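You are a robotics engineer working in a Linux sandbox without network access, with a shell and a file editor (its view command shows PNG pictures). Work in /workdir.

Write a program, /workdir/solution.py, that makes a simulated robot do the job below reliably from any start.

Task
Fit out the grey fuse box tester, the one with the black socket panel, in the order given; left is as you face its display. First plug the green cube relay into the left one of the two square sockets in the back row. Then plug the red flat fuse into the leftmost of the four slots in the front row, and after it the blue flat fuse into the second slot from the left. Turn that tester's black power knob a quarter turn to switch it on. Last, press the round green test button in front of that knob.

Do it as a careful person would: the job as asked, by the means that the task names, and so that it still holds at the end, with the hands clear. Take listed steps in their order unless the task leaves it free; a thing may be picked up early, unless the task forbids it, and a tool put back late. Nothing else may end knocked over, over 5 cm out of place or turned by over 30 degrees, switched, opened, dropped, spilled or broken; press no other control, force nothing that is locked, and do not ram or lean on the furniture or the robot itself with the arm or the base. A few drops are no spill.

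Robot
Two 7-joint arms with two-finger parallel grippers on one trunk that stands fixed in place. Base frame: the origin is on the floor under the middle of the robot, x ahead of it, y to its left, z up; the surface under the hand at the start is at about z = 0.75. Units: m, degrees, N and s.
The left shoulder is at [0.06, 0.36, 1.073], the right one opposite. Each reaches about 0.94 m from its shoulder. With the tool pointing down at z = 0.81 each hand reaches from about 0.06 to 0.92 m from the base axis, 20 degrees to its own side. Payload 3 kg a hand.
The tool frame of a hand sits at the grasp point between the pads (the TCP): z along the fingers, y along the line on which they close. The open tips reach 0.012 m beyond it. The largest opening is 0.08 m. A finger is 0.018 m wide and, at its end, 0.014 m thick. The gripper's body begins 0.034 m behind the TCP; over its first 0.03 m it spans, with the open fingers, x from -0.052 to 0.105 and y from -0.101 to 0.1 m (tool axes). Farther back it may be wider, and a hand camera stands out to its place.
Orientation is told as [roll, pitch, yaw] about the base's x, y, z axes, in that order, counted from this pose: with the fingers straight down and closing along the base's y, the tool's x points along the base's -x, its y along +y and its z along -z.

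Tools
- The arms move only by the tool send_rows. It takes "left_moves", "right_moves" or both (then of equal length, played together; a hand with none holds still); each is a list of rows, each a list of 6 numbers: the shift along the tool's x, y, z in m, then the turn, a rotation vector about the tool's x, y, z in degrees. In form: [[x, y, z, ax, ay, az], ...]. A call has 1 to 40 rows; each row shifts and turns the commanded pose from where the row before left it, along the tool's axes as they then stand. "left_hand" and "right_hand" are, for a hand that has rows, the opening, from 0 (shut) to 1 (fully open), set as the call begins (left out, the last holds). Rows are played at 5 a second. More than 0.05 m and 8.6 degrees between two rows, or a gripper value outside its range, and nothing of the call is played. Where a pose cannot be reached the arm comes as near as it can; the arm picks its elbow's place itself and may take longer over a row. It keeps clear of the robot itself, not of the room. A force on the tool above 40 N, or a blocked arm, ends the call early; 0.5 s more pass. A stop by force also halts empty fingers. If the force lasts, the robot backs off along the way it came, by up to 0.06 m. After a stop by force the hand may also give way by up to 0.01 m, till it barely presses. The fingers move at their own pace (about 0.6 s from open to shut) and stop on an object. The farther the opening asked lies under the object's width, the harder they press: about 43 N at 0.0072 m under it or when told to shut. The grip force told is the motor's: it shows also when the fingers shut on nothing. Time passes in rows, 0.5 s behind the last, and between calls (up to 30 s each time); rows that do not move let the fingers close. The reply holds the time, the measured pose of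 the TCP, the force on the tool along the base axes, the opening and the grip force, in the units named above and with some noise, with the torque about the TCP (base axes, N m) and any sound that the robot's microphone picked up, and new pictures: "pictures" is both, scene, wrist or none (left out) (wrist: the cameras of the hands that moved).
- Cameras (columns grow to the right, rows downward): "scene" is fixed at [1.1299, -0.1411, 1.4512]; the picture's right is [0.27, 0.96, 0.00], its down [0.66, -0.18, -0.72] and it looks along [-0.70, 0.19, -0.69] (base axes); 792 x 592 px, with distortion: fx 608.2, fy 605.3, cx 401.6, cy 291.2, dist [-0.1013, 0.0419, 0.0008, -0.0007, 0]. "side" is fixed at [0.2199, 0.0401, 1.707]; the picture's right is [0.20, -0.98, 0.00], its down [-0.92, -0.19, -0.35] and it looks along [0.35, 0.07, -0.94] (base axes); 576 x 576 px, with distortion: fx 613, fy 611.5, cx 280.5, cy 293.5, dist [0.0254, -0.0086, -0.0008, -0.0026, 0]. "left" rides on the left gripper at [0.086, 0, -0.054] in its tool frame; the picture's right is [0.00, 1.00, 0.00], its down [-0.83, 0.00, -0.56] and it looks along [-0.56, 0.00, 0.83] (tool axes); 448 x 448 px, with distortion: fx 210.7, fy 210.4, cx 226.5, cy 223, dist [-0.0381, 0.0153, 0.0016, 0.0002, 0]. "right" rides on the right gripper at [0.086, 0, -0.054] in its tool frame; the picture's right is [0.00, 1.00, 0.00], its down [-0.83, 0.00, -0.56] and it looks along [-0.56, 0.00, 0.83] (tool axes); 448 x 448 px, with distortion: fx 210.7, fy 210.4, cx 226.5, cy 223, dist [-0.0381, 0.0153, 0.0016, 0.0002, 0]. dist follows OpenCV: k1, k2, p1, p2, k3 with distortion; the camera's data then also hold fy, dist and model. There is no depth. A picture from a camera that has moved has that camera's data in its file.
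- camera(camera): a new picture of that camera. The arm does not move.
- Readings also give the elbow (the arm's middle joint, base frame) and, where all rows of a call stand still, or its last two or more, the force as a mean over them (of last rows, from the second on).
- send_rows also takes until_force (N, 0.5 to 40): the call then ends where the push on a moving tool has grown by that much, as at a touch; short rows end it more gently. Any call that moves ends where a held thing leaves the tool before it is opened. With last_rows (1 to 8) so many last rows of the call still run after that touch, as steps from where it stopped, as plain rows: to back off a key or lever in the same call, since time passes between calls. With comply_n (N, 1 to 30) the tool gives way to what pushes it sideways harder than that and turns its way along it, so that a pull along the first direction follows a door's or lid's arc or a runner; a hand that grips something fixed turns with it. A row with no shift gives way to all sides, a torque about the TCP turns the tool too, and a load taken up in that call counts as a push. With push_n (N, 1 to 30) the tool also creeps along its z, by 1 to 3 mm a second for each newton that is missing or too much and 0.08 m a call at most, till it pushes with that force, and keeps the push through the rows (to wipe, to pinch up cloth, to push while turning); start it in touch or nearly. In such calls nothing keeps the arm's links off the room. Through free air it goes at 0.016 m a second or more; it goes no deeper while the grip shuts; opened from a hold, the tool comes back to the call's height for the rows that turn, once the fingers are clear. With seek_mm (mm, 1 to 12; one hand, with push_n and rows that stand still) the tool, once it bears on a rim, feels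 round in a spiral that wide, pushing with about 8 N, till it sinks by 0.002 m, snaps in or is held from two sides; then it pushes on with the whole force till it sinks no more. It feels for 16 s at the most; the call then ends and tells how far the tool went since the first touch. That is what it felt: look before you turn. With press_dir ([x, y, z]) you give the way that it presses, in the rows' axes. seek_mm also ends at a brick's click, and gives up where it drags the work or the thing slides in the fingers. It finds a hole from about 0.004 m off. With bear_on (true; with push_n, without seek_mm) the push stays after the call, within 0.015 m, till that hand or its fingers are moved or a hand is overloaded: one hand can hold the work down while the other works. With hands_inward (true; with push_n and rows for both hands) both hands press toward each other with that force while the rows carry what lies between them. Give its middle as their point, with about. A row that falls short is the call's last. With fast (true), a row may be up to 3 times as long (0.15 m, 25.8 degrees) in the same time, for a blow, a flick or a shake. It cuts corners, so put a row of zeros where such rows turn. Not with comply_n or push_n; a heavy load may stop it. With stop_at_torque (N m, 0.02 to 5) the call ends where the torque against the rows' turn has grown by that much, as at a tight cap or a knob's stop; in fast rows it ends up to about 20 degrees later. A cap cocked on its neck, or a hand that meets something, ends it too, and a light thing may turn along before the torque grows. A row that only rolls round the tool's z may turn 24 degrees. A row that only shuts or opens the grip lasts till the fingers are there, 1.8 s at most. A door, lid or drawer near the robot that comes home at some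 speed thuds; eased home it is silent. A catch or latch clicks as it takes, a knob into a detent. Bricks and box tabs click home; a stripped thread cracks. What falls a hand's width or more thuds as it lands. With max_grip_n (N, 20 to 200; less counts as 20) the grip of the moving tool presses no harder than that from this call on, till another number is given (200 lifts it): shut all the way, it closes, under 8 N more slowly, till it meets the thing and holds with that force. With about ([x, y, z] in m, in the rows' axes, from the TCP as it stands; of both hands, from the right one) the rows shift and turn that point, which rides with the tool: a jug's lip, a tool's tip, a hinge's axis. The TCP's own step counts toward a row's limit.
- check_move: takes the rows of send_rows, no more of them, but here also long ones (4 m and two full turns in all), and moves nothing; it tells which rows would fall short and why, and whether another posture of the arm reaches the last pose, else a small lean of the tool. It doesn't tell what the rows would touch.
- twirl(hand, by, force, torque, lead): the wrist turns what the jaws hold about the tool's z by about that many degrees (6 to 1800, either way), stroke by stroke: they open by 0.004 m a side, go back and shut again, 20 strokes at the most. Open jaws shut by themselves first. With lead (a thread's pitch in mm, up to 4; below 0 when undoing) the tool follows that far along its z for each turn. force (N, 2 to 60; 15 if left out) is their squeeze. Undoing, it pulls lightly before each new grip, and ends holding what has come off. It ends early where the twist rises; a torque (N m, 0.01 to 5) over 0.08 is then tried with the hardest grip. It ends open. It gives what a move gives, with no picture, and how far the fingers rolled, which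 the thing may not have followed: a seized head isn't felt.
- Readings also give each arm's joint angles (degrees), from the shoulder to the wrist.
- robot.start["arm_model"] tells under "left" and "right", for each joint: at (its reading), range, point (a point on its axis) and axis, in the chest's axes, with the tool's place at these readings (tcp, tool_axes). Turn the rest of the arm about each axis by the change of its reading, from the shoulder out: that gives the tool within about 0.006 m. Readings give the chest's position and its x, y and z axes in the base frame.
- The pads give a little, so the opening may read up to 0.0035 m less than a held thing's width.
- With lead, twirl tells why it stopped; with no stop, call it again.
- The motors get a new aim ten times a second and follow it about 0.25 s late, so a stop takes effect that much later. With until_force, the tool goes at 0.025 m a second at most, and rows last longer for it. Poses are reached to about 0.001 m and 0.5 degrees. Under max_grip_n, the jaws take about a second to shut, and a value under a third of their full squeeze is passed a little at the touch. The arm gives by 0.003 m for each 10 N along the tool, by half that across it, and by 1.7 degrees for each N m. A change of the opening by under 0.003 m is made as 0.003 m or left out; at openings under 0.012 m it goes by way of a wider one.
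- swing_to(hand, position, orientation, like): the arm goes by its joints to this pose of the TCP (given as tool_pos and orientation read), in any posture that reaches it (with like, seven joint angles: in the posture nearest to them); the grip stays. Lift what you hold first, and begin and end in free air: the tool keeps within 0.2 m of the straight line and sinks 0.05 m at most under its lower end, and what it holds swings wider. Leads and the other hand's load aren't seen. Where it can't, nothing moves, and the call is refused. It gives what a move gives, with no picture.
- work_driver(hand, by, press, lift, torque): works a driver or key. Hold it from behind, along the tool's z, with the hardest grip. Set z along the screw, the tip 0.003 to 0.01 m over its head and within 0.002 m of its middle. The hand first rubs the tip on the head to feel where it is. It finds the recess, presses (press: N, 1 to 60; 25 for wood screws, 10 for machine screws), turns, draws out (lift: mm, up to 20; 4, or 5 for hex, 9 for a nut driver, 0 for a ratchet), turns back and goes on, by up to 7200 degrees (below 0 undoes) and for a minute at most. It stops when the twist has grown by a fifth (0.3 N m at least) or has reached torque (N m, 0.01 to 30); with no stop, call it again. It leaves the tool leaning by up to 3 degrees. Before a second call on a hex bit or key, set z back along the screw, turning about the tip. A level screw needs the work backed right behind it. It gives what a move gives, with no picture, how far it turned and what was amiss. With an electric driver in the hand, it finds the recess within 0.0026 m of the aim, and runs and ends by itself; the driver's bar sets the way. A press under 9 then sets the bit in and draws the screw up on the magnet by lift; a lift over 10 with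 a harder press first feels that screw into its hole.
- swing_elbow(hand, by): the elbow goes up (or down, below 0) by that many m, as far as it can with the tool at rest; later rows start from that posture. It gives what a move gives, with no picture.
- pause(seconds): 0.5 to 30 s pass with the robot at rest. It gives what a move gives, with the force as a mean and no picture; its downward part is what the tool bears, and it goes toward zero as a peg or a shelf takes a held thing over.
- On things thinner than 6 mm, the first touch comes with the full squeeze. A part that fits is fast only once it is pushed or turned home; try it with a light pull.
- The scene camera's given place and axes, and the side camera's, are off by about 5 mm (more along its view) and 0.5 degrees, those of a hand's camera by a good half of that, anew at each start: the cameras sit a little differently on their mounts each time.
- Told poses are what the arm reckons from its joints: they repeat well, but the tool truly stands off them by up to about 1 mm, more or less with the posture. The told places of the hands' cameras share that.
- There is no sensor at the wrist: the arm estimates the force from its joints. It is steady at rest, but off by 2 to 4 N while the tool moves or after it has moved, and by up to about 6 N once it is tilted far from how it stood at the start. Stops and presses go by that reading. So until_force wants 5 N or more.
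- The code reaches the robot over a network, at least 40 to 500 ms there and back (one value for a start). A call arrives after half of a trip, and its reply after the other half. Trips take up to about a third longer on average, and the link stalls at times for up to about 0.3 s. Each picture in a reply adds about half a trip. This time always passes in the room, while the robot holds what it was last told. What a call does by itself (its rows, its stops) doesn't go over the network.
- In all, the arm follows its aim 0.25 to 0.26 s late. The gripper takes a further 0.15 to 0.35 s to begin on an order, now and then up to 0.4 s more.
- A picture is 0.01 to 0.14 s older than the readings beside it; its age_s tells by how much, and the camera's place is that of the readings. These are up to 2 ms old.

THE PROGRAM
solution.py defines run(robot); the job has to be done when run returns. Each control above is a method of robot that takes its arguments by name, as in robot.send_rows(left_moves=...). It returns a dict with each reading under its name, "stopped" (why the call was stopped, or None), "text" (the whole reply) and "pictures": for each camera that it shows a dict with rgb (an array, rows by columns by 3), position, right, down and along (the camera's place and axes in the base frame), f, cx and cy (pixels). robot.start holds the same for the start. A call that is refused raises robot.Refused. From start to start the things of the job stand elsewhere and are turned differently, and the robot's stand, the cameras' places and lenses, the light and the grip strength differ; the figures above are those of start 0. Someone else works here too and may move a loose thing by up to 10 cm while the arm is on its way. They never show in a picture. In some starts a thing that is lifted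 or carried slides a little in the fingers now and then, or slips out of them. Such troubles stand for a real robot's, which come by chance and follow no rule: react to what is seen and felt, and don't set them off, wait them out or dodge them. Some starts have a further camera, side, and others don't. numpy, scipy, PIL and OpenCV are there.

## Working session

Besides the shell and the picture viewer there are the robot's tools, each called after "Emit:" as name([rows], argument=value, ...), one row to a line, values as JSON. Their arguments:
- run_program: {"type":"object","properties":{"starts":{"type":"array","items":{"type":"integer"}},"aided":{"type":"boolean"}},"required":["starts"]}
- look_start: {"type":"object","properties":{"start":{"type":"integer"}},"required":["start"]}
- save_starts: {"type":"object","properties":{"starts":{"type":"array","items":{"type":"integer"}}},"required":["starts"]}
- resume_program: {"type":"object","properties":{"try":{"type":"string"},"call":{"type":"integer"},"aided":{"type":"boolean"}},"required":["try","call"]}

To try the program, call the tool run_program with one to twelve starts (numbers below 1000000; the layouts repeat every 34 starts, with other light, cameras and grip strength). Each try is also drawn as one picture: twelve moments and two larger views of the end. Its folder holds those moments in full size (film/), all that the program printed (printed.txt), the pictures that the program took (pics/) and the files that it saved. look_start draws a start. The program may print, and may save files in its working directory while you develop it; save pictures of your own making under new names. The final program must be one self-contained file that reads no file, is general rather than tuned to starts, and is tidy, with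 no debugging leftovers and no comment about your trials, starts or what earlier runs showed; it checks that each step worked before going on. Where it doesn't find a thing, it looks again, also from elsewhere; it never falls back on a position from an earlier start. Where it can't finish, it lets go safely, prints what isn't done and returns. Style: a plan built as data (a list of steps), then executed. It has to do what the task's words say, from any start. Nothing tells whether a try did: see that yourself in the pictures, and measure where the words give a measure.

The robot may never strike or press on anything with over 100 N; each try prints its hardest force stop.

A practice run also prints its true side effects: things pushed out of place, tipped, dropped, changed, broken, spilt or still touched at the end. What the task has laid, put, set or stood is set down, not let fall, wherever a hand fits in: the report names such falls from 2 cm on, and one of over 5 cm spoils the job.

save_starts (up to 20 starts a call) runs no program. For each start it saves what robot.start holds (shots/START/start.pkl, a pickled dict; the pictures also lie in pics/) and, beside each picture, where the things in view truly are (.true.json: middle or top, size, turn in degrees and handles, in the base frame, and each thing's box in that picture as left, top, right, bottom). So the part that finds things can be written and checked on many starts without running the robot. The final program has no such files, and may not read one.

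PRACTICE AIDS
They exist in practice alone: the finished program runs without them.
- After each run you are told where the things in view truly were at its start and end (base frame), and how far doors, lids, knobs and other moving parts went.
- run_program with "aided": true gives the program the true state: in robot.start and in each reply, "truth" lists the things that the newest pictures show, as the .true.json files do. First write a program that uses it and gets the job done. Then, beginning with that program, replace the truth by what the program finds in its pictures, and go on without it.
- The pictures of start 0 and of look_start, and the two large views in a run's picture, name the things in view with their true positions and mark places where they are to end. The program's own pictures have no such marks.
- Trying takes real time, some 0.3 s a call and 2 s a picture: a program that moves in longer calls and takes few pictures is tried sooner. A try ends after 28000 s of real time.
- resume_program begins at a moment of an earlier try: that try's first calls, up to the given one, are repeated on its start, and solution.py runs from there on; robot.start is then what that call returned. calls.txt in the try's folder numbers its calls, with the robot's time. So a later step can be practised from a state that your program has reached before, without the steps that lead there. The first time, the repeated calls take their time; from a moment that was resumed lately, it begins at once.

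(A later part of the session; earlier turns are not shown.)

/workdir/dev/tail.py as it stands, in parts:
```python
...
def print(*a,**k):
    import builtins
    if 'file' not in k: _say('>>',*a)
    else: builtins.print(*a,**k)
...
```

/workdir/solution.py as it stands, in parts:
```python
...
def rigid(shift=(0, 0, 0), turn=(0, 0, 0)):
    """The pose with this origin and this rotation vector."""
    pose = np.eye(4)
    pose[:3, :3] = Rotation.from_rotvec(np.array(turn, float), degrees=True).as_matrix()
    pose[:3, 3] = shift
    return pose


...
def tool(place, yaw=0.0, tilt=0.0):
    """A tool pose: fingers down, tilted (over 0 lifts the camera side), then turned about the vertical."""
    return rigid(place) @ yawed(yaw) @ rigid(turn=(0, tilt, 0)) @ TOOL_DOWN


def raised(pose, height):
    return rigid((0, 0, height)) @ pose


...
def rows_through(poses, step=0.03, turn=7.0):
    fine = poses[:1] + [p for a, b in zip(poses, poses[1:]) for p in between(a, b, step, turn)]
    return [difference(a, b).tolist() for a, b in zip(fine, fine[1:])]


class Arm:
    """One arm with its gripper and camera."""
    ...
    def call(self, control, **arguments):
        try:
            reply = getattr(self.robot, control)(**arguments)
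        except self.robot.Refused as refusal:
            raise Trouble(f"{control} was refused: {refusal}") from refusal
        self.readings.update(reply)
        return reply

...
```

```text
truly, parts that move: fuse box tester power switch turns from 0 (shut) to 90 (open) degrees: 0 at the start, 0 to 90 on the way, 90 at the end; fuse box tester test button slides from 0 (shut) to 5 (open) mm: -0 at the start, -0 to 5 on the way, -0 at the end; fuse box tester ten-amp contact slides from 0 (shut) to 2 (open) mm: -0 at the start, -0 to 2 on the way, 2 at the end; fuse box tester fifteen-amp contact slides from 0 (shut) to 2 (open) mm: -0 at the start, -0 to 2 on the way, 2 at the end; fuse box tester twenty-amp contact slides from 0 (shut) to 2 (open) mm: -0 at the start, -0 to -0 on the way, -0 at the end; taping machine winding ring turns from 0 (shut) to 360 (open) degrees: -0 at the start, -0 to -0 on the way, -0 at the end; taping machine hood turns from 0 (shut) to 85 (open) degrees: -0 at the start, -0 to -0 on the way, -0 at the end; taping machine carriage slides from 0 (shut) to 98 (open) mm: 0 at the start, 0 to 0 on the way, 0 at the end
done: find the tester
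done: plug in the green relay
done: plug in the red fuse
plug in the blue fuse: the right hand was stopped: stopped in row 13 (right hand): the held thing left the tool; the commanded pose is now the measured one
done: plug in the blue fuse
done: turn the power knob
done: press the test button
done: take the hands away

start 3619: the program ran to its end; ended at 265 s after 189 calls; force stops 0; side effects: none; picture: runs/027_start3619/film.png
truly, at the start (base frame, m): cube relay middle [0.416, 0.153, 0.768], turned -110.0 degrees; fuse box tester horn relay socket top [0.722, 0.06, 0.79], turned -90.0 degrees; flat-pin fuse middle [0.45, 0.033, 0.754], turned -180.0 degrees; fuse box tester ten-amp slot top [0.645, 0.088, 0.79], turned -90.0 degrees; flat-pin fuse middle [0.45, -0.087, 0.754], turned -180.0 degrees; fuse box tester fifteen-amp slot top [0.645, 0.033, 0.79], turned -90.0 degrees; fuse box tester power switch middle [0.74, -0.165, 0.793], turned to 0.0 degrees (shut 0.0, open 90.0); fuse box tester test button middle [0.645, -0.165, 0.786], slid to -0.0 (shut 0.0, open 0.005); fuse box tester ten-amp contact middle [0.645, 0.088, 0.791], slid to -0.0 (shut 0.0, open 0.002); fuse box tester fifteen-amp contact middle [0.645, 0.033, 0.791], slid to -0.0 (shut 0.0, open 0.002); fuse box tester thirty-amp contact middle [0.645, -0.077, 0.791], slid to -0.0 (shut 0.0, open 0.002); fuse box tester twenty-amp contact middle [0.645, -0.022, 0.791], slid to -0.0 (shut 0.0, open 0.002); flat-pin fuse middle [0.705, -0.286, 0.754], turned -74.0 degrees; flat-pin fuse middle [0.705, -0.348, 0.754], turned -103.0 degrees; flat-pin fuse middle [0.755, -0.301, 0.754], turned -106.0 degrees; wire bundle middle [0.62, -0.43, 0.758], turned 179.0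 degrees
truly, at the end (base frame, m): cube relay middle [0.721, 0.059, 0.808], turned -90.0 degrees; fuse box tester horn relay socket top [0.722, 0.06, 0.79], turned -90.0 degrees; flat-pin fuse middle [0.647, 0.089, 0.807], turned -91.0 degrees; fuse box tester ten-amp slot top [0.645, 0.088, 0.79], turned -90.0 degrees; flat-pin fuse middle [0.647, 0.034, 0.807], turned -90.0 degrees; fuse box tester fifteen-amp slot top [0.645, 0.033, 0.79], turned -90.0 degrees; fuse box tester power switch middle [0.74, -0.165, 0.793], turned to 90.0 degrees (shut 0.0, open 90.0); fuse box tester test button middle [0.645, -0.165, 0.786], slid to -0.0 (shut 0.0, open 0.005); taping machine winding ring middle [0.51, -0.701, 0.834], turned to -0.0 degrees (shut 0.0, open 360.0); taping machine hood middle [0.511, -0.751, 0.873], turned to -0.0 degrees (shut 0.0, open 85.0); continuity tester test button middle [0.645, 0.535, 0.791], slid to -0.0 (shut 0.0, open 0.005); taping machine carriage middle [0.566, -0.701, 0.825], slid to 0.0 (shut 0.0, open 0.098); wire bundle middle [0.62, -0.48, 0.758], turned -179.0 degrees; wire bundle middle [0.62, -0.43, 0.758], turned 179.0 degrees; wire bundle middle [0.62, -0.53, 0.758], turned -179.0 degrees; continuity tester probe clamp middle [0.702, 0.715, 0.885], turned to 80.0 degrees (shut 0.0, open 80.0)
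truly, parts that move: fuse box tester power switch turns from 0 (shut) to 90 (open) degrees: 0 at the start, 0 to 90 on the way, 90 at the end; fuse box tester test button slides from 0 (shut) to 5 (open) mm: -0 at the start, -0 to 5 on the way, -0 at the end; fuse box tester ten-amp contact slides from 0 (shut) to 2 (open) mm: -0 at the start, -0 to 2 on the way, 2 at the end; fuse box tester fifteen-amp contact slides from 0 (shut) to 2 (open) mm: -0 at the start, -0 to 2 on the way, 2 at the end; fuse box tester thirty-amp contact slides from 0 (shut) to 2 (open) mm: -0 at the start, -0 to -0 on the way, -0 at the end; fuse box tester twenty-amp contact slides from 0 (shut) to 2 (open) mm: -0 at the start, -0 to -0 on the way, -0 at the end; continuity tester test button slides from 0 (shut) to 5 (open) mm: -0 at the start, -0 to -0 on the way, -0 at the end; continuity tester probe clamp turns from 0 (shut) to 80 (open) degrees: 80 at the start, 80 to 80 on the way, 80 at the end
done: find the tester
done: plug in the green relay
done: plug in the red fuse
done: plug in the blue fuse
done: turn the power knob
done: press the test button
done: take the hands away

start 3722: the program ran to its end; ended at 268 s after 191 calls; force stops 0; side effects: none; picture: runs/027_start3722/film.png
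truly, at the start (base frame, m): cube relay middle [0.745, 0.237, 0.768], turned -70.0 degrees; fuse box tester horn relay socket top [0.772, 0.11, 0.79], turned -90.0 degrees; flat-pin fuse middle [0.5, 0.083, 0.754], turned 180.0 degrees; fuse box tester ten-amp slot top [0.695, 0.138, 0.79], turned -90.0 degrees; flat-pin fuse middle [0.5, -0.037, 0.754], turned 180.0 degrees; fuse box tester fifteen-amp slot top [0.695, 0.083, 0.79], turned -90.0 degrees; fuse box tester power switch middle [0.79, -0.115, 0.793], turned to 0.0 degrees (shut 0.0, open 90.0); fuse box tester test button middle [0.695, -0.115, 0.786], slid to -0.0 (shut 0.0, open 0.005); fuse box tester ten-amp contact middle [0.695, 0.138, 0.791], slid to -0.0 (shut 0.0, open 0.002); flat-pin fuse middle [0.755, -0.236, 0.754], turned -74.0 degrees; wire bundle middle [0.67, -0.38, 0.758], turned 179.0 degrees
truly, at the end (base frame, m): cube relay middle [0.772, 0.11, 0.808], turned -89.0 degrees; fuse box tester horn relay socket top [0.772, 0.11, 0.79], turned -90.0 degrees; flat-pin fuse middle [0.697, 0.138, 0.807], turned -90.0 degrees; fuse box tester ten-amp slot top [0.695, 0.138, 0.79], turned -90.0 degrees; flat-pin fuse middle [0.697, 0.082, 0.807], turned -90.0 degrees; fuse box tester fifteen-amp slot top [0.695, 0.083, 0.79], turned -90.0 degrees; fuse box tester power switch middle [0.79, -0.115, 0.793], turned to 90.0 degrees (shut 0.0, open 90.0); fuse box tester test button middle [0.695, -0.115, 0.786], slid to -0.0 (shut 0.0, open 0.005); taping machine winding ring middle [0.56, -0.651, 0.834], turned to -0.0 degrees (shut 0.0, open 360.0); taping machine hood middle [0.561, -0.701, 0.873], turned to -0.0 degrees (shut 0.0, open 85.0); taping machine carriage middle [0.616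, -0.651, 0.825], slid to 0.0 (shut 0.0, open 0.098); wire bundle middle [0.67, -0.48, 0.758], turned -179.0 degrees; wire bundle middle [0.67, -0.43, 0.758], turned -179.0 degrees; continuity tester test button middle [0.695, 0.585, 0.791], slid to -0.0 (shut 0.0, open 0.005); wire bundle middle [0.67, -0.38, 0.758], turned 179.0 degrees
truly, parts that move: fuse box tester power switch turns from 0 (shut) to 90 (open) degrees: 0 at the start, 0 to 90 on the way, 90 at the end; fuse box tester test button slides from 0 (shut) to 5 (open) mm: -0 at the start, -0 to 5 on the way, -0 at the end; fuse box tester ten-amp contact slides from 0 (shut) to 2 (open) mm: -0 at the start, -0 to 2 on the way, 2 at the end; taping machine winding ring turns from 0 (shut) to 360 (open) degrees: -0 at the start, -0 to -0 on the way, -0 at the end; taping machine hood turns from 0 (shut) to 85 (open) degrees: -0 at the start, -0 to -0 on the way, -0 at the end; taping machine carriage slides from 0 (shut) to 98 (open) mm: 0 at the start, 0 to 0 on the way, 0 at the end; fuse box tester fifteen-amp contact slides from 0 (shut) to 2 (open) mm: -0 at the start, -0 to 2 on the way, 2 at the end; fuse box tester twenty-amp contact slides from 0 (shut) to 2 (open) mm: -0 at the start, -0 to -0 on the way, -0 at the end
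done: find the tester
done: plug in the green relay
done: plug in the red fuse
done: plug in the blue fuse
done: turn the power knob
done: press the test button
done: take the hands away

start 3825: the program ran to its end; ended at 302 s after 190 calls; force stops 0; side effects: none; picture: runs/027_start3825/film.png
truly, at the start (base frame, m): cube relay middle [0.313, 0.15, 0.768], turned -136.0 degrees; fuse box tester horn relay socket top [0.672, 0.06, 0.79], turned -90.0 degrees; flat-pin fuse middle [0.4, 0.033, 0.754], turned -180.0 degrees; fuse box tester ten-amp slot top [0.595, 0.088, 0.79], turned -90.0 degrees; flat-pin fuse middle [0.4, -0.087, 0.754], turned -180.0 degrees; fuse box tester fifteen-amp slot top [0.595, 0.033, 0.79], turned -90.0 degrees; fuse box tester power switch middle [0.69, -0.165, 0.793], turned to 0.0 degrees (shut 0.0, open 90.0); fuse box tester test button middle [0.595, -0.165, 0.786], slid to -0.0 (shut 0.0, open 0.005); wire bundle middle [0.57, -0.43, 0.758], turned 179.0 degrees; flat-pin fuse middle [0.655, -0.348, 0.754], turned -103.0 degrees; flat-pin fuse middle [0.655, -0.286, 0.754], turned -74.0 degrees; jumper harness middle [0.85, 0.25, 0.757], turned 179.0 degrees; wire bundle middle [0.57, -0.48, 0.758], turned -179.0 degrees; jumper harness middle [0.85, 0.31, 0.757], turned -178.0 degrees; flat-pin fuse middle [0.704, -0.338, 0.754], turned -76.0 degrees; flat-pin fuse middle [0.705, -0.301, 0.754], turned -106.0 degrees
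truly, at the end (base frame, m): cube relay middle [0.672, 0.06, 0.808], turned 180.0 degrees; fuse box tester horn relay socket top [0.672, 0.06, 0.79], turned -90.0 degrees; flat-pin fuse middle [0.597, 0.088, 0.807], turned -90.0 degrees; fuse box tester ten-amp slot top [0.595, 0.088, 0.79], turned -90.0 degrees; flat-pin fuse middle [0.597, 0.032, 0.807], turned -90.0 degrees; fuse box tester fifteen-amp slot top [0.595, 0.033, 0.79], turned -90.0 degrees; fuse box tester power switch middle [0.69, -0.165, 0.793], turned to 90.0 degrees (shut 0.0, open 90.0); fuse box tester test button middle [0.595, -0.165, 0.786], slid to -0.0 (shut 0.0, open 0.005); continuity tester test button middle [0.595, 0.535, 0.791], slid to -0.0 (shut 0.0, open 0.005); taping machine winding ring middle [0.46, -0.701, 0.834], turned to -0.0 degrees (shut 0.0, open 360.0); wire bundle middle [0.57, -0.48, 0.758], turned -179.0 degrees; taping machine hood middle [0.461, -0.751, 0.873], turned to -0.0 degrees (shut 0.0, open 85.0); wire bundle middle [0.57, -0.43, 0.758], turned 179.0 degrees; taping machine carriage middle [0.516, -0.701, 0.825], slid to 0.0 (shut 0.0, open 0.098); wire bundle middle [0.57, -0.53, 0.758], turned -179.0 degrees; continuity tester power switch middle [0.69, 0.535, 0.798], turned to 0.0 degrees (shut 0.0, open 90.0)
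truly, parts that move: fuse box tester power switch turns from 0 (shut) to 90 (open) degrees: 0 at the start, 0 to 90 on the way, 90 at the end; fuse box tester test button slides from 0 (shut) to 5 (open) mm: -0 at the start, -0 to 5 on the way, -0 at the end; taping machine winding ring turns from 0 (shut) to 360 (open) degrees: -0 at the start, -0 to -0 on the way, -0 at the end; taping machine hood turns from 0 (shut) to 85 (open) degrees: -0 at the start, -0 to -0 on the way, -0 at the end; taping machine carriage slides from 0 (shut) to 98 (open) mm: 0 at the start, 0 to 0 on the way, 0 at the end; fuse box tester twenty-amp contact slides from 0 (shut) to 2 (open) mm: -0 at the start, -0 to -0 on the way, -0 at the end; fuse box tester fifteen-amp contact slides from 0 (shut) to 2 (open) mm: -0 at the start, -0 to 2 on the way, 2 at the end; fuse box tester ten-amp contact slides from 0 (shut) to 2 (open) mm: -0 at the start, -0 to 2 on the way, 2 at the end
done: find the tester
done: plug in the green relay
done: plug in the red fuse
done: plug in the blue fuse
done: turn the power knob
done: press the test button
done: take the hands away

start 3928: the program ran to its end; ended at 275 s after 193 calls; force stops 0; side effects: none; picture: runs/027_start3928/film.png
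truly, at the start (base frame, m): cube relay middle [0.704, 0.248, 0.768], turned 33.0 degrees; fuse box tester horn relay socket top [0.772, 0.11, 0.79], turned -90.0 degrees; flat-pin fuse middle [0.5, 0.083, 0.754], turned 180.0 degrees; fuse box tester ten-amp slot top [0.695, 0.138, 0.79], turned -90.0 degrees; flat-pin fuse middle [0.5, -0.037, 0.754], turned 180.0 degrees; fuse box tester fifteen-amp slot top [0.695, 0.083, 0.79], turned -90.0 degrees; fuse box tester power switch middle [0.79, -0.115, 0.793], turned to 0.0 degrees (shut 0.0, open 90.0); fuse box tester test button middle [0.695, -0.115, 0.786], slid to -0.0 (shut 0.0, open 0.005); wire bundle middle [0.67, -0.38, 0.758], turned 179.0 degrees; flat-pin fuse middle [0.755, -0.236, 0.754], turned -74.0 degrees; flat-pin fuse middle [0.754, -0.298, 0.754], turned -104.0 degrees; fuse box tester thirty-amp contact middle [0.695, -0.027, 0.791], slid to -0.0 (shut 0.0, open 0.002); fuse box tester ten-amp contact middle [0.695, 0.138, 0.791], slid to -0.0 (shut 0.0, open 0.002); wire bundle middle [0.67, -0.43, 0.758], turned -179.0 degrees; flat-pin fuse middle [0.805, -0.252, 0.754], turned -106.0 degrees; flat-pin fuse middle [0.804, -0.288, 0.754], turned -76.0 degrees
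truly, at the end (base frame, m): cube relay middle [0.772, 0.109, 0.808], turned 0.0 degrees; fuse box tester horn relay socket top [0.772, 0.11, 0.79], turned -90.0 degrees; flat-pin fuse middle [0.697, 0.138, 0.807], turned -90.0 degrees; fuse box tester ten-amp slot top [0.695, 0.138, 0.79], turned -90.0 degrees; flat-pin fuse middle [0.697, 0.082, 0.807], turned -90.0 degrees; fuse box tester fifteen-amp slot top [0.695, 0.083, 0.79], turned -90.0 degrees; fuse box tester power switch middle [0.79, -0.115, 0.793], turned to 90.0 degrees (shut 0.0, open 90.0); fuse box tester test button middle [0.695, -0.115, 0.786], slid to -0.0 (shut 0.0, open 0.005); taping machine winding ring middle [0.56, -0.651, 0.834], turned to -0.0 degrees (shut 0.0, open 360.0); taping machine hood middle [0.561, -0.701, 0.873], turned to -0.0 degrees (shut 0.0, open 85.0); taping machine carriage middle [0.616, -0.651, 0.825], slid to 0.0 (shut 0.0, open 0.098); wire bundle middle [0.67, -0.48, 0.758], turned -179.0 degrees; wire bundle middle [0.67, -0.43, 0.758], turned -179.0 degrees; continuity tester test button middle [0.695, 0.585, 0.791], slid to -0.0 (shut 0.0, open 0.005); wire bundle middle [0.67, -0.38, 0.758], turned 179.0 degrees
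truly, parts that move: fuse box tester power switch turns from 0 (shut) to 90 (open) degrees: 0 at the start, 0 to 90 on the way, 90 at the end; fuse box tester test button slides from 0 (shut) to 5 (open) mm: -0 at the start, -0 to 5 on the way, -0 at the end; fuse box tester thirty-amp contact slides from 0 (shut) to 2 (open) mm: -0 at the start, -0 to -0 on the way, -0 at the end; fuse box tester ten-amp contact slides from 0 (shut) to 2 (open) mm: -0 at the start, -0 to 2 on the way, 2 at the end; taping machine winding ring turns from 0 (shut) to 360 (open) degrees: -0 at the start, -0 to -0 on the way, -0 at the end; taping machine hood turns from 0 (shut) to 85 (open) degrees: -0 at the start, -0 to -0 on the way, -0 at the end; taping machine carriage slides from 0 (shut) to 98 (open) mm: 0 at the start, 0 to 0 on the way, 0 at the end; fuse box tester fifteen-amp contact slides from 0 (shut) to 2 (open) mm: -0 at the start, -0 to 2 on the way, 2 at the end
done: find the tester
done: plug in the green relay
done: plug in the red fuse
done: plug in the blue fuse
done: turn the power knob
done: press the test button
done: take the hands away

start 4031: the program ran to its end; ended at 432 s after 367 calls; force stops 0; side effects: none; picture: runs/027_start4031/film.png
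truly, at the start (base frame, m): cube relay middle [0.367, 0.179, 0.768], turned -156.0 degrees; fuse box tester horn relay socket top [0.722, 0.06, 0.79], turned -90.0 degrees; flat-pin fuse middle [0.45, 0.033, 0.754], turned -180.0 degrees; fuse box tester ten-amp slot top [0.645, 0.088, 0.79], turned -90.0 degrees; flat-pin fuse middle [0.45, -0.087, 0.754], turned -180.0 degrees; fuse box tester fifteen-amp slot top [0.645, 0.033, 0.79], turned -90.0 degrees; fuse box tester power switch middle [0.74, -0.165, 0.793], turned to 0.0 degrees (shut 0.0, open 90.0); fuse box tester test button middle [0.645, -0.165, 0.786], slid to -0.0 (shut 0.0, open 0.005); wire bundle middle [0.62, -0.43, 0.758], turned 179.0 degrees; flat-pin fuse middle [0.705, -0.286, 0.754], turned -74.0 degrees; wire bundle middle [0.62, -0.48, 0.758], turned -179.0 degrees; flat-pin fuse middle [0.705, -0.348, 0.754], turned -103.0 degrees; wire bundle middle [0.62, -0.53, 0.758], turned -179.0 degrees
truly, at the end (base frame, m): cube relay middle [0.721, 0.06, 0.808], turned -91.0 degrees; fuse box tester horn relay socket top [0.722, 0.06, 0.79], turned -90.0 degrees; flat-pin fuse middle [0.647, 0.088, 0.807], turned -90.0 degrees; fuse box tester ten-amp slot top [0.645, 0.088, 0.79], turned -90.0 degrees; flat-pin fuse middle [0.646, 0.033, 0.807], turned -90.0 degrees; fuse box tester fifteen-amp slot top [0.645, 0.033, 0.79], turned -90.0 degrees; fuse box tester power switch middle [0.74, -0.165, 0.793], turned to 90.0 degrees (shut 0.0, open 90.0); fuse box tester test button middle [0.645, -0.165, 0.786], slid to -0.0 (shut 0.0, open 0.005); taping machine winding ring middle [0.51, -0.701, 0.834], turned to -0.0 degrees (shut 0.0, open 360.0); taping machine hood middle [0.511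, -0.751, 0.873], turned to -0.0 degrees (shut 0.0, open 85.0); continuity tester test button middle [0.645, 0.535, 0.791], slid to -0.0 (shut 0.0, open 0.005); taping machine carriage middle [0.566, -0.701, 0.825], slid to 0.0 (shut 0.0, open 0.098); wire bundle middle [0.62, -0.48, 0.758], turned -179.0 degrees; wire bundle middle [0.62, -0.43, 0.758], turned 179.0 degrees; wire bundle middle [0.62, -0.53, 0.758], turned -179.0 degrees; continuity tester probe clamp middle [0.702, 0.715, 0.885], turned to 80.0 degrees (shut 0.0, open 80.0)
truly, parts that move: fuse box tester power switch turns from 0 (shut) to 90 (open) degrees: 0 at the start, 0 to 90 on the way, 90 at the end; fuse box tester test button slides from 0 (shut) to 5 (open) mm: -0 at the start, -0 to 5 on the way, -0 at the end; taping machine hood turns from 0 (shut) to 85 (open) degrees: -0 at the start, -0 to -0 on the way, -0 at the end; taping machine carriage slides from 0 (shut) to 98 (open) mm: 0 at the start, 0 to 0 on the way, 0 at the end; fuse box tester fifteen-amp contact slides from 0 (shut) to 2 (open) mm: -0 at the start, -0 to 2 on the way, 2 at the end; fuse box tester twenty-amp contact slides from 0 (shut) to 2 (open) mm: -0 at the start, -0 to -0 on the way, -0 at the end; fuse box tester ten-amp contact slides from 0 (shut) to 2 (open) mm: -0 at the start, -0 to 2 on the way, 2 at the end; fuse box tester thirty-amp contact slides from 0 (shut) to 2 (open) mm: -0 at the start, -0 to -0 on the way, -0 at the end
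done: find the tester
plug in the green relay: the left hand was stopped: stopped in row 6 (left hand): the held thing left the tool; the commanded pose is now the measured one
done: plug in the green relay
plug in the red fuse: the right hand fell short of a pose
done: plug in the red fuse
plug in the blue fuse: the blue fuse is no longer where it was
done: plug in the blue fuse
done: turn the power knob
done: press the test button
done: take the hands away

start 4134: the program ran to its end; ended at 299 s after 189 calls; force stops 0; side effects: none; picture: runs/027_start4134/film.png
truly, at the start (base frame, m): cube relay middle [0.358, 0.226, 0.768], turned 54.0 degrees; fuse box tester horn relay socket top [0.672, 0.11, 0.79], turned -90.0 degrees; flat-pin fuse middle [0.4, 0.083, 0.754], turned 180.0 degrees; fuse box tester ten-amp slot top [0.595, 0.138, 0.79], turned -90.0 degrees; flat-pin fuse middle [0.4, -0.037, 0.754], turned 180.0 degrees; fuse box tester fifteen-amp slot top [0.595, 0.083, 0.79], turned -90.0 degrees; fuse box tester power switch middle [0.69, -0.115, 0.793], turned to 0.0 degrees (shut 0.0, open 90.0); fuse box tester test button middle [0.595, -0.115, 0.786], slid to -0.0 (shut 0.0, open 0.005); fuse box tester ten-amp contact middle [0.595, 0.138, 0.791], slid to -0.0 (shut 0.0, open 0.002); fuse box tester fifteen-amp contact middle [0.595, 0.083, 0.791], slid to -0.0 (shut 0.0, open 0.002); fuse box tester twenty-amp contact middle [0.595, 0.028, 0.791], slid to -0.0 (shut 0.0, open 0.002); flat-pin fuse middle [0.655, -0.236, 0.754], turned -74.0 degrees; flat-pin fuse middle [0.654, -0.298, 0.754], turned -104.0 degrees; wire bundle middle [0.57, -0.38, 0.758], turned 179.0 degrees; fuse box tester thirty-amp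 contact middle [0.595, -0.027, 0.791], slid to -0.0 (shut 0.0, open 0.002); flat-pin fuse middle [0.705, -0.252, 0.754], turned -106.0 degrees
truly, at the end (base frame, m): cube relay middle [0.671, 0.11, 0.808], turned 0.0 degrees; fuse box tester horn relay socket top [0.672, 0.11, 0.79], turned -90.0 degrees; flat-pin fuse middle [0.597, 0.138, 0.807], turned -90.0 degrees; fuse box tester ten-amp slot top [0.595, 0.138, 0.79], turned -90.0 degrees; flat-pin fuse middle [0.597, 0.082, 0.807], turned -90.0 degrees; fuse box tester fifteen-amp slot top [0.595, 0.083, 0.79], turned -90.0 degrees; fuse box tester power switch middle [0.69, -0.115, 0.793], turned to 90.0 degrees (shut 0.0, open 90.0); fuse box tester test button middle [0.595, -0.115, 0.786], slid to -0.0 (shut 0.0, open 0.005); taping machine winding ring middle [0.46, -0.651, 0.834], turned to -0.0 degrees (shut 0.0, open 360.0); taping machine hood middle [0.461, -0.701, 0.873], turned to -0.0 degrees (shut 0.0, open 85.0); taping machine carriage middle [0.516, -0.651, 0.825], slid to 0.0 (shut 0.0, open 0.098); continuity tester test button middle [0.595, 0.585, 0.791], slid to -0.0 (shut 0.0, open 0.005); wire bundle middle [0.57, -0.48, 0.758], turned -179.0 degrees; wire bundle middle [0.57, -0.43, 0.758], turned -179.0 degrees; wire bundle middle [0.57, -0.38, 0.758], turned 179.0 degrees; continuity tester power switch middle [0.69, 0.585, 0.798], turned to 0.0 degrees (shut 0.0, open 90.0)
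truly, parts that move: fuse box tester power switch turns from 0 (shut) to 90 (open) degrees: 0 at the start, 0 to 90 on the way, 90 at the end; fuse box tester test button slides from 0 (shut) to 5 (open) mm: -0 at the start, -0 to 5 on the way, -0 at the end; fuse box tester ten-amp contact slides from 0 (shut) to 2 (open) mm: -0 at the start, -0 to 2 on the way, 2 at the end; fuse box tester fifteen-amp contact slides from 0 (shut) to 2 (open) mm: -0 at the start, -0 to 2 on the way, 2 at the end; fuse box tester twenty-amp contact slides from 0 (shut) to 2 (open) mm: -0 at the start, -0 to -0 on the way, -0 at the end; fuse box tester thirty-amp contact slides from 0 (shut) to 2 (open) mm: -0 at the start, -0 to -0 on the way, -0 at the end; taping machine winding ring turns from 0 (shut) to 360 (open) degrees: -0 at the start, -0 to -0 on the way, -0 at the end; taping machine hood turns from 0 (shut) to 85 (open) degrees: -0 at the start, -0 to -0 on the way, -0 at the end
done: find the tester
done: plug in the green relay
done: plug in the red fuse
done: plug in the blue fuse
done: turn the power knob
done: press the test button
done: take the hands away
```

View /workdir/runs/027_start4031/film.png

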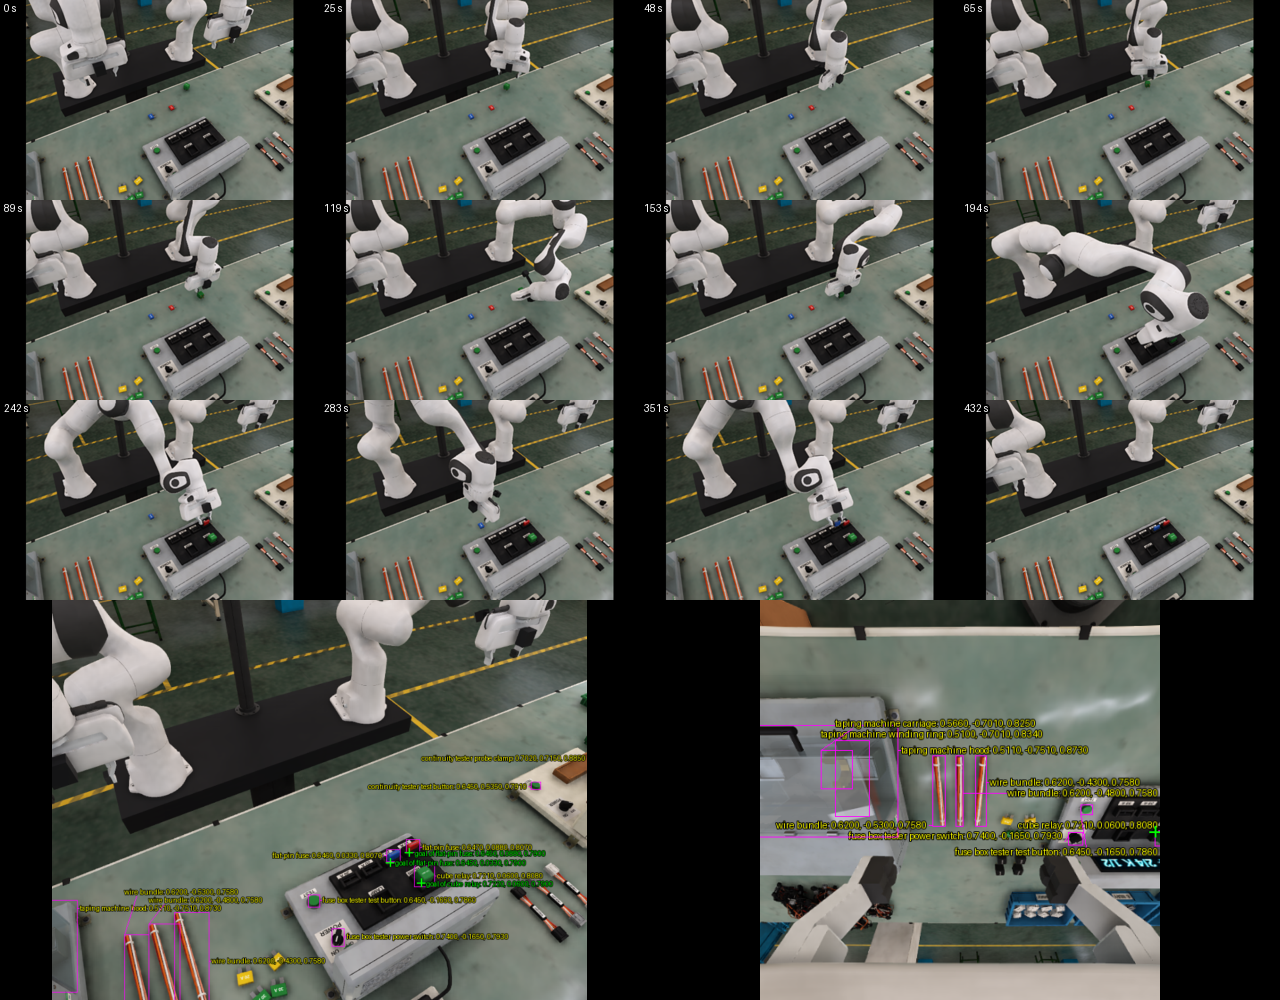

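```bash
cd /workdir && ls runs/027_start4031 runs/027_start4031/film; ls runs/027_start4031/pics | tr '\n' ' '; echo; sed -n '95,260p' runs/027_start4031/calls.txt | awk '{printf "%s:%s:%s ", $1,$2,substr($4,1,5)}'
```

```text
runs/027_start4031:
calls.txt
film
film.png
pics
printed.txt
solution.py

runs/027_start4031/film:
00_0s.png
01_25s.png
02_48s.png
03_65s.png
04_89s.png
05_119s.png
06_153s.png
07_194s.png
08_242s.png
09_283s.png
10_351s.png
11_432s.png
000_left.json 000_left.png 000_right.json 000_right.png 000_scene.json 000_scene.png 000_side.json 000_side.png 007_left.json 007_left.png 012_left.json 012_left.png 016_left.json 016_left.png 021_left.json 021_left.png 026_left.json 026_left.png 031_left.json 031_left.png 038_left.json 038_left.png 053_left.json 053_left.png 058_left.json 058_left.png 075_left.json 075_left.png 094_left.json 094_left.png 099_left.json 099_left.png 109_left.json 109_left.png 126_left.json 126_left.png 131_left.json 131_left.png 137_left.json 137_left.png 146_left.json 146_left.png 158_left.json 158_left.png 162_left.json 162_left.png 169_right.json 169_right.png 173_right.json 173_right.png 177_right.json 177_right.png 239_right.json 239_right.png 243_right.json 243_right.png 250_right.json 250_right.png 261_right.json 261_right.png 273_right.json 273_right.png 278_right.json 278_right.png 282_right.json 282_right.png 286_right.json 286_right.png 293_right.json 293_right.png 298_right.json 298_right.png 302_right.json 302_right.png 309_right.json 309_right.png 327_right.json 327_right.png 331_right.json 331_right.png 338_right.json 338_right.png 349_right.json 349_right.png 360_right.json 360_right.png 365_right.json 365_right.png 369_right.json 369_right.png 389_right.json 389_right.png 394_right.json 394_right.png 403_right.json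 403_right.png 
95:111.2:send_ 96:112.7:send_ 97:115.1:send_ 98:119.2:send_ 99:122.8:send_ 100:124.0:send_ 101:126.4:send_ 102:128.1:send_ 103:128.2:check 104:131.8:send_ 105:132.7:send_ 106:132.8:camer 107:133.0:check 108:136.3:send_ 109:137.1:send_ 110:137.3:camer 111:140.6:check 112:142.8:send_ 113:143.7:send_ 114:144.5:send_ 115:144.6:camer 116:145.6:send_ 117:146.4:send_ 118:149.3:send_ 119:150.7:send_ 120:153.1:send_ 121:156.9:send_ 122:157.8:send_ 123:157.9:camer 124:158.9:send_ 125:159.7:send_ 126:162.9:send_ 127:164.3:send_ 128:166.7:send_ 129:168.3:send_ 130:168.5:check 131:170.7:send_ 132:171.6:send_ 133:171.7:camer 134:171.9:check 135:175.2:send_ 136:176.0:send_ 137:176.1:camer 138:177.3:send_ 139:180.3:send_ 140:180.4:check 141:183.9:send_ 142:184.7:send_ 143:184.9:camer 144:185.1:check 145:188.4:send_ 146:189.2:send_ 147:189.4:camer 148:189.6:check 149:192.1:send_ 150:193.0:send_ 151:193.2:camer 152:193.4:check 153:193.5:check 154:193.7:check 155:193.8:check 156:193.9:check 157:194.1:check 158:194.2:check 159:194.4:check 160:194.5:check 161:195.2:check 162:195.3:check 163:195.5:check 164:195.6:check 165:195.7:check 166:195.9:check 167:196.0:check 168:196.2:check 169:196.3:check 170:196.4:check 171:196.6:check 172:196.7:check 173:196.9:check 174:197.0:check 175:197.1:check 176:197.3:check 177:197.4:check 178:197.6:check 179:197.7:check 180:197.8:check 181:198.0:check 182:198.1:check 183:198.2:check 184:198.4:check 185:198.5:check 186:198.7:check 187:198.8:check 188:198.9:check 189:199.1:check 190:199.2:check 191:199.4:check 192:199.5:check 193:199.7:check 194:199.8:check 195:199.9:check 196:200.1:check 197:200.2:check 198:200.4:check 199:200.5:check 200:200.6:check 201:200.8:check 202:200.9:check 203:201.1:check 204:201.2:check 205:201.3:check 206:202.2:send_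 207:203.0:send_ 208:203.2:check 209:206.0:send_ 210:206.8:send_ 211:206.9:camer 212:207.2:check 213:210.2:send_ 214:211.1:send_ 215:211.2:camer 216:212.6:check 217:215.4:send_ 218:216.3:send_ 219:217.1:send_ 220:217.9:send_ 221:218.1:camer 222:219.0:send_ 223:219.8:send_ 224:222.7:send_ 225:225.0:send_ 226:226.4:send_ 227:227.3:send_ 228:229.7:send_ 229:236.2:send_ 230:237.0:send_ 231:237.1:camer 232:238.1:send_ 233:238.9:send_ 234:242.2:send_ 235:243.4:send_ 236:244.7:send_ 237:247.1:send_ 238:248.8:send_ 239:248.9:check 240:250.7:send_ 241:251.5:send_ 242:251.7:camer 243:251.9:check 244:254.9:send_ 245:255.8:send_ 246:255.9:camer 247:256.2:check 248:259.3:send_ 249:260.2:send_ 250:260.3:camer 251:260.5:check 252:263.6:send_ 253:264.4:send_ 254:264.5:camer 255:266.2:check 256:269.1:send_ 257:269.9:send_ 258:270.7:send_ 259:271.6:send_ 260:271.7:camer 
```

View /workdir/runs/027_start4031/film/07_194s.png

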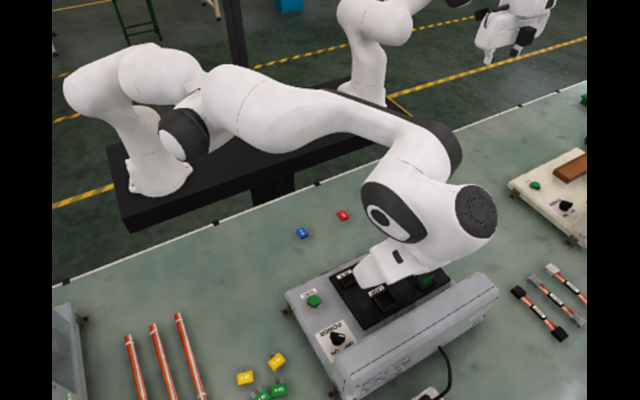

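```bash
cd /workdir && for i in 169 173 177 239; do python3 -c "
import json;d=json.load(open('runs/027_start4031/pics/${i}_right.json'));print($i,{k:d[k] for k in ('position','along','right')})"; done; for r in runs/02[0-7]_start*; do n=$(awk '{print $4}' $r/calls.txt | uniq -c | grep check | sort -n | tail -1 | awk '{print $1}'); echo -n "${r#runs/}:$n "; done; grep -l "fell short" runs/0[12]*/out.txt runs/0[12]*/printed.txt
```

```text
169 {'position': [0.6193, -0.073, 0.9696], 'along': [0.2113, 0.4366, -0.8745], 'right': [-0.9004, 0.435, -0.0004]}
173 {'position': [0.5283, -0.0156, 0.9123], 'along': [0.8103, -0.0091, -0.5859], 'right': [0.0105, 1.0, -0.0012]}
177 {'position': [0.6428, -0.0177, 0.98], 'along': [0.1805, -0.0024, -0.9836], 'right': [0.0072, 1.0, -0.001]}
239 {'position': [0.3627, 0.0423, 0.9041], 'along': [0.6285, -0.0057, -0.7777], 'right': [0.0117, 0.9999, 0.0022]}
020_start13:3 020_start14:1 020_start15:1 020_start16:3 020_start18:3 020_start19:1 020_start20:1 020_start22:1 020_start23:1 020_start24:3 021_start26:2 021_start27:2 021_start28:1 021_start29:2 021_start30:1 021_start31:2 022_start100:26 022_start205:2 022_start310:1 022_start32:1 022_start33:2 022_start415:1 022_start520:1 022_start625:3 023_start100:1 023_start1049:2 023_start1155:2 023_start1261:1 023_start1367:1 023_start731:1 023_start837:1 023_start943:1 024_start1473:3 024_start1579:1 024_start1685:1 025_start1791:1 025_start1897:2 025_start2003:2 026_start1897:2 026_start2110:2 026_start2216:2 026_start2322:1 026_start2428:1 026_start2534:3 027_start3001:2 027_start3104:1 027_start3207:3 027_start3310:2 027_start3413:3 027_start3516:1 027_start3619:1 027_start3722:3 027_start3825:1 027_start3928:3 027_start4031:54 027_start4134:1 runs/018_start12/out.txt
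runs/027_start4031/printed.txt
```

```bash
cd /workdir && cp solution.py dev/final_v3.py && cat src/[a-g]_*.py > solution.py && cat >> solution.py <<'E'

def run(robot):
    rd=dict(robot.start); a=Arm(robot,'right',rd)
    r=a.call('pause',seconds=0.5)
    print([l for l in r['text'].split('\n') if l.startswith('right')])
    print([(j['range']) for j in robot.start.get('arm_model',{}).get('right',{}).get('joints',[])] if isinstance(robot.start.get('arm_model',{}).get('right'),dict) else '')
    p=a.pose
    for name,goal in (('up',raised(p,0.03)),('back',rigid((-0.05,0,0))@p),('home',tool((0.45,-0.47,1.1))),('level',tool(p[:3,3]-(0.1,0,0)))):
        for step,turn in ((0.15,25),(0.03,7)):
            print(name,step,a.call('check_move',right_moves=rows_through([p,goal],step,turn))['text'][:330].replace('\n',' '))
E
```

```text
(no output)
```

Emit:
resume_program(try="027_start4031", call=151)

```text
start 4031: the program ran to its end; ended at 196 s after 9 calls; force stops 0; side effects: none; picture: runs/028_start4031/film.png
truly, at the start (base frame, m): cube relay middle [0.367, 0.179, 0.768], turned -156.0 degrees; fuse box tester horn relay socket top [0.722, 0.06, 0.79], turned -90.0 degrees; flat-pin fuse middle [0.45, 0.033, 0.754], turned -180.0 degrees; fuse box tester ten-amp slot top [0.645, 0.088, 0.79], turned -90.0 degrees; flat-pin fuse middle [0.45, -0.087, 0.754], turned -180.0 degrees; fuse box tester fifteen-amp slot top [0.645, 0.033, 0.79], turned -90.0 degrees; fuse box tester power switch middle [0.74, -0.165, 0.793], turned to 0.0 degrees (shut 0.0, open 90.0); fuse box tester test button middle [0.645, -0.165, 0.786], slid to -0.0 (shut 0.0, open 0.005); wire bundle middle [0.62, -0.43, 0.758], turned 179.0 degrees; flat-pin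 fuse middle [0.705, -0.286, 0.754], turned -74.0 degrees; wire bundle middle [0.62, -0.48, 0.758], turned -179.0 degrees; flat-pin fuse middle [0.705, -0.348, 0.754], turned -103.0 degrees; wire bundle middle [0.62, -0.53, 0.758], turned -179.0 degrees
truly, at the end (base frame, m): cube relay middle [0.721, 0.06, 0.808], turned -91.0 degrees; fuse box tester horn relay socket top [0.722, 0.06, 0.79], turned -90.0 degrees; flat-pin fuse middle [0.45, 0.033, 0.754], turned -180.0 degrees; fuse box tester ten-amp slot top [0.645, 0.088, 0.79], turned -90.0 degrees; flat-pin fuse middle [0.45, -0.087, 0.754], turned -180.0 degrees; fuse box tester fifteen-amp slot top [0.645, 0.033, 0.79], turned -90.0 degrees; fuse box tester power switch middle [0.74, -0.165, 0.793], turned to 0.0 degrees (shut 0.0, open 90.0); fuse box tester test button middle [0.645, -0.165, 0.786], slid to -0.0 (shut 0.0, open 0.005); fuse box tester twenty-amp contact middle [0.645, -0.022, 0.791], slid to -0.0 (shut 0.0, open 0.002); fuse box tester fifteen-amp contact middle [0.645, 0.033, 0.791], slid to -0.0 (shut 0.0, open 0.002); fuse box tester thirty-amp contact middle [0.645, -0.077, 0.791], slid to -0.0 (shut 0.0, open 0.002); fuse box tester ten-amp contact middle [0.645, 0.088, 0.791], slid to -0.0 (shut 0.0, open 0.002); flat-pin fuse middle [0.705, -0.286, 0.754], turned -74.0 degrees; flat-pin fuse middle [0.755, -0.301, 0.754], turned -106.0 degrees; cube relay middle [0.851, -0.291, 0.768], turned -179.0 degrees; flat-pin fuse middle [0.754, -0.338, 0.754], turned -76.0 degrees
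truly, parts that move: fuse box tester power switch turns from 0 (shut) to 90 (open) degrees: 0 at the start, 0 to 0 on the way, 0 at the end; fuse box tester test button slides from 0 (shut) to 5 (open) mm: -0 at the start, -0 to -0 on the way, -0 at the end; taping machine hood turns from 0 (shut) to 85 (open) degrees: -0 at the start, -0 to -0 on the way, -0 at the end; taping machine carriage slides from 0 (shut) to 98 (open) mm: 0 at the start, 0 to 0 on the way, 0 at the end; continuity tester test button slides from 0 (shut) to 5 (open) mm: -0 at the start, -0 to -0 on the way, -0 at the end; continuity tester power switch turns from 0 (shut) to 90 (open) degrees: 0 at the start, 0 to 0 on the way, 0 at the end; continuity tester probe clamp turns from 0 (shut) to 80 (open) degrees: 80 at the start, 80 to 80 on the way, 80 at the end; fuse box tester twenty-amp contact slides from 0 (shut) to 2 (open) mm: -0 at the start, -0 to -0 on the way, -0 at the end
['right_tool_pos: [0.6999, -0.018, 0.8952]', 'right_orientation: [0.0, 23.8, -0.4]', 'right_contact_force: [1.6, 0.4, -0.4]', 'right_mean force: [1.6, 0.41, -0.48]', 'right_moment: [0.18, 0.2, -0.05]', 'right_finger_gap: 0.08', 'right_gripper_force: 0.0', 'right_joint angles: [23.8, 72.1, 4.4, 26.5, 6.3, 102.9, 26.6]', 'right_elbow: [0.3559, -0.223, 1.092]']
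[]
up 0.15 right hand would fall short: row 1 (row 1: the arm is stretched; short by 0.02 m and 0.0 degrees; no clear posture reaches the last pose from here; it does with the tool turned by [10.0, -11.0, -4.0] degrees about the base axes)
up 0.03 right hand would fall short: row 1 (row 1: the arm is stretched; short by 0.015 m and 0.0 degrees; no clear posture reaches the last pose from here; it does with the tool turned by [10.0, -11.0, -4.0] degrees about the base axes)
back 0.15 right hand would fall short: row 1 (row 1: joint 4 at its end (1 is at the shoulder); short by 0.034 m and 0.0 degrees; another posture of the arm reaches the last pose)
back 0.03 right hand would fall short: row 1, 2 (row 1: joint 4 at its end (1 is at the shoulder); short by 0.009 m and 0.0 degrees; another posture of the arm reaches the last pose)
home 0.15 right hand would fall short: row 1, 2, 3, 4 (row 1: joint 4 at its end (1 is at the shoulder); short by 0.122 m and 5.0 degrees; another posture of the arm reaches the last pose)
home 0.03 right hand would fall short: row 1, 2, 3, 4, 5, 6, 7, 8, 9, 10, 11, 12, 13, 14, 15, 16, 17, 18, 19 (row 1: joint 4 at its end (1 is at the shoulder); short by 0.011 m and 1.0 degrees; another posture of the arm reaches the last pose)
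level 0.15 right hand would fall short: row 1 (row 1: the arm is stretched; short by 0.094 m and 23.0 degrees; another posture of the arm reaches the last pose)
level 0.03 right hand would fall short: row 1, 2, 3, 4 (row 1: joint 4 at its end (1 is at the shoulder); short by 0.017 m and 4.0 degrees; another posture of the arm reaches the last pose)
```

```bash
cd /workdir && cp dev/final_v3.py solution.py && cat > dev/j4.py <<'E'
import pickle,glob,sys,numpy as np
for run in sorted(sum((glob.glob('runs/%s_start*'%a) for a in sys.argv[1:]),[])):
    try: L=pickle.load(open(run+'/log.pkl','rb'))
    except Exception: continue
    out=[]
    for h in ('left','right'):
        s=[(r[h+'_joint angles'][3],i,r[h+'_tool_pos'],r[h+'_orientation']) for i,(n,k,r) in enumerate(L) if h+'_joint angles' in r]
        m=min(s)
        if m[0]<48: out.append('%s j4=%.0f #%d %s %s'%(h,m[0],m[1],np.round(m[2],2).tolist(),np.round(m[3]).tolist()))
    if out: print(run[5:],' | '.join(out))
E
python3 dev/j4.py 019 020 021 022 023 024 025 026
```

```text
019_start1 left j4=48 #13 [0.73, 0.02, 0.9] [0.0, 14.0, 0.0] | right j4=36 #82 [0.73, -0.02, 0.9] [0.0, 14.0, -0.0]
019_start11 left j4=48 #43 [0.77, 0.01, 0.82] [0.0, 0.0, 1.0]
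019_start4 left j4=34 #12 [0.7, 0.02, 0.9] [0.0, 23.0, 0.0] | right j4=32 #157 [0.7, -0.02, 0.9] [0.0, 23.0, -0.0]
019_start7 left j4=27 #12 [0.7, 0.02, 0.9] [0.0, 24.0, -0.0] | right j4=34 #80 [0.7, -0.02, 0.9] [0.0, 23.0, -0.0]
019_start8 left j4=48 #78 [0.78, 0.02, 0.95] [-0.0, -5.0, 45.0]
020_start13 right j4=35 #104 [0.7, 0.13, 0.92] [0.0, -5.0, -45.0]
020_start14 left j4=30 #12 [0.7, 0.02, 0.9] [-0.0, 23.0, 0.0] | right j4=34 #66 [0.7, -0.02, 0.9] [-0.0, 23.0, -1.0]
020_start15 left j4=30 #12 [0.7, 0.02, 0.9] [0.0, 24.0, 1.0] | right j4=35 #66 [0.7, -0.02, 0.9] [0.0, 23.0, 0.0]
020_start16 right j4=30 #104 [0.7, 0.13, 0.91] [0.0, -5.0, -45.0]
020_start18 right j4=31 #127 [0.7, 0.13, 0.91] [0.0, -5.0, -45.0]
020_start19 left j4=28 #12 [0.7, 0.02, 0.9] [0.0, 24.0, 0.0] | right j4=38 #65 [0.7, -0.02, 0.89] [0.0, 23.0, -0.0]
020_start22 left j4=36 #12 [0.7, 0.02, 0.9] [0.0, 24.0, 0.0] | right j4=32 #80 [0.7, -0.01, 0.9] [0.0, 23.0, 0.0]
020_start24 left j4=47 #45 [0.77, 0.01, 0.82] [-0.0, 0.0, -0.0]
021_start27 left j4=37 #13 [0.74, 0.02, 0.9] [0.0, 14.0, -1.0] | right j4=34 #68 [0.73, -0.02, 0.9] [0.0, 14.0, -0.0]
022_start205 left j4=46 #13 [0.73, 0.03, 0.9] [-0.0, 14.0, 1.0] | right j4=36 #66 [0.73, -0.02, 0.9] [0.0, 14.0, -0.0]
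022_start310 left j4=32 #12 [0.7, 0.03, 0.9] [0.0, 24.0, -0.0] | right j4=34 #64 [0.7, -0.01, 0.9] [0.0, 23.0, 0.0]
022_start415 left j4=32 #12 [0.7, 0.03, 0.9] [0.0, 24.0, -0.0] | right j4=30 #65 [0.7, -0.02, 0.89] [0.0, 24.0, -0.0]
022_start625 right j4=23 #122 [0.7, 0.13, 0.92] [0.0, -5.0, -45.0]
023_start1261 left j4=30 #12 [0.7, 0.03, 0.89] [-0.0, 24.0, -0.0] | right j4=35 #65 [0.7, -0.02, 0.9] [0.0, 23.0, -0.0]
023_start1367 left j4=34 #13 [0.71, 0.03, 0.9] [0.0, 22.0, -1.0] | right j4=34 #65 [0.7, -0.01, 0.9] [0.0, 23.0, 0.0]
024_start1473 left j4=47 #45 [0.77, 0.01, 0.82] [0.0, 0.0, -0.0]
024_start1579 left j4=31 #13 [0.7, 0.02, 0.9] [0.0, 24.0, 0.0] | right j4=32 #64 [0.7, -0.02, 0.9] [0.0, 22.0, -0.0]
024_start1685 left j4=34 #12 [0.7, 0.02, 0.89] [-0.0, 24.0, -0.0] | right j4=36 #65 [0.7, -0.02, 0.89] [-0.0, 23.0, -0.0]
025_start1897 left j4=44 #13 [0.73, 0.03, 0.9] [0.0, 14.0, -1.0] | right j4=32 #68 [0.73, -0.02, 0.9] [0.0, 14.0, 0.0]
026_start1897 left j4=45 #13 [0.73, 0.03, 0.9] [0.0, 14.0, -1.0] | right j4=37 #69 [0.73, -0.01, 0.9] [0.0, 14.0, 0.0]
026_start2428 left j4=26 #12 [0.7, 0.02, 0.89] [0.0, 24.0, -1.0] | right j4=34 #66 [0.7, -0.02, 0.9] [-0.0, 23.0, -0.0]
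026_start2534 right j4=27 #108 [0.7, 0.13, 0.91] [-0.0, -5.0, -45.0]
```

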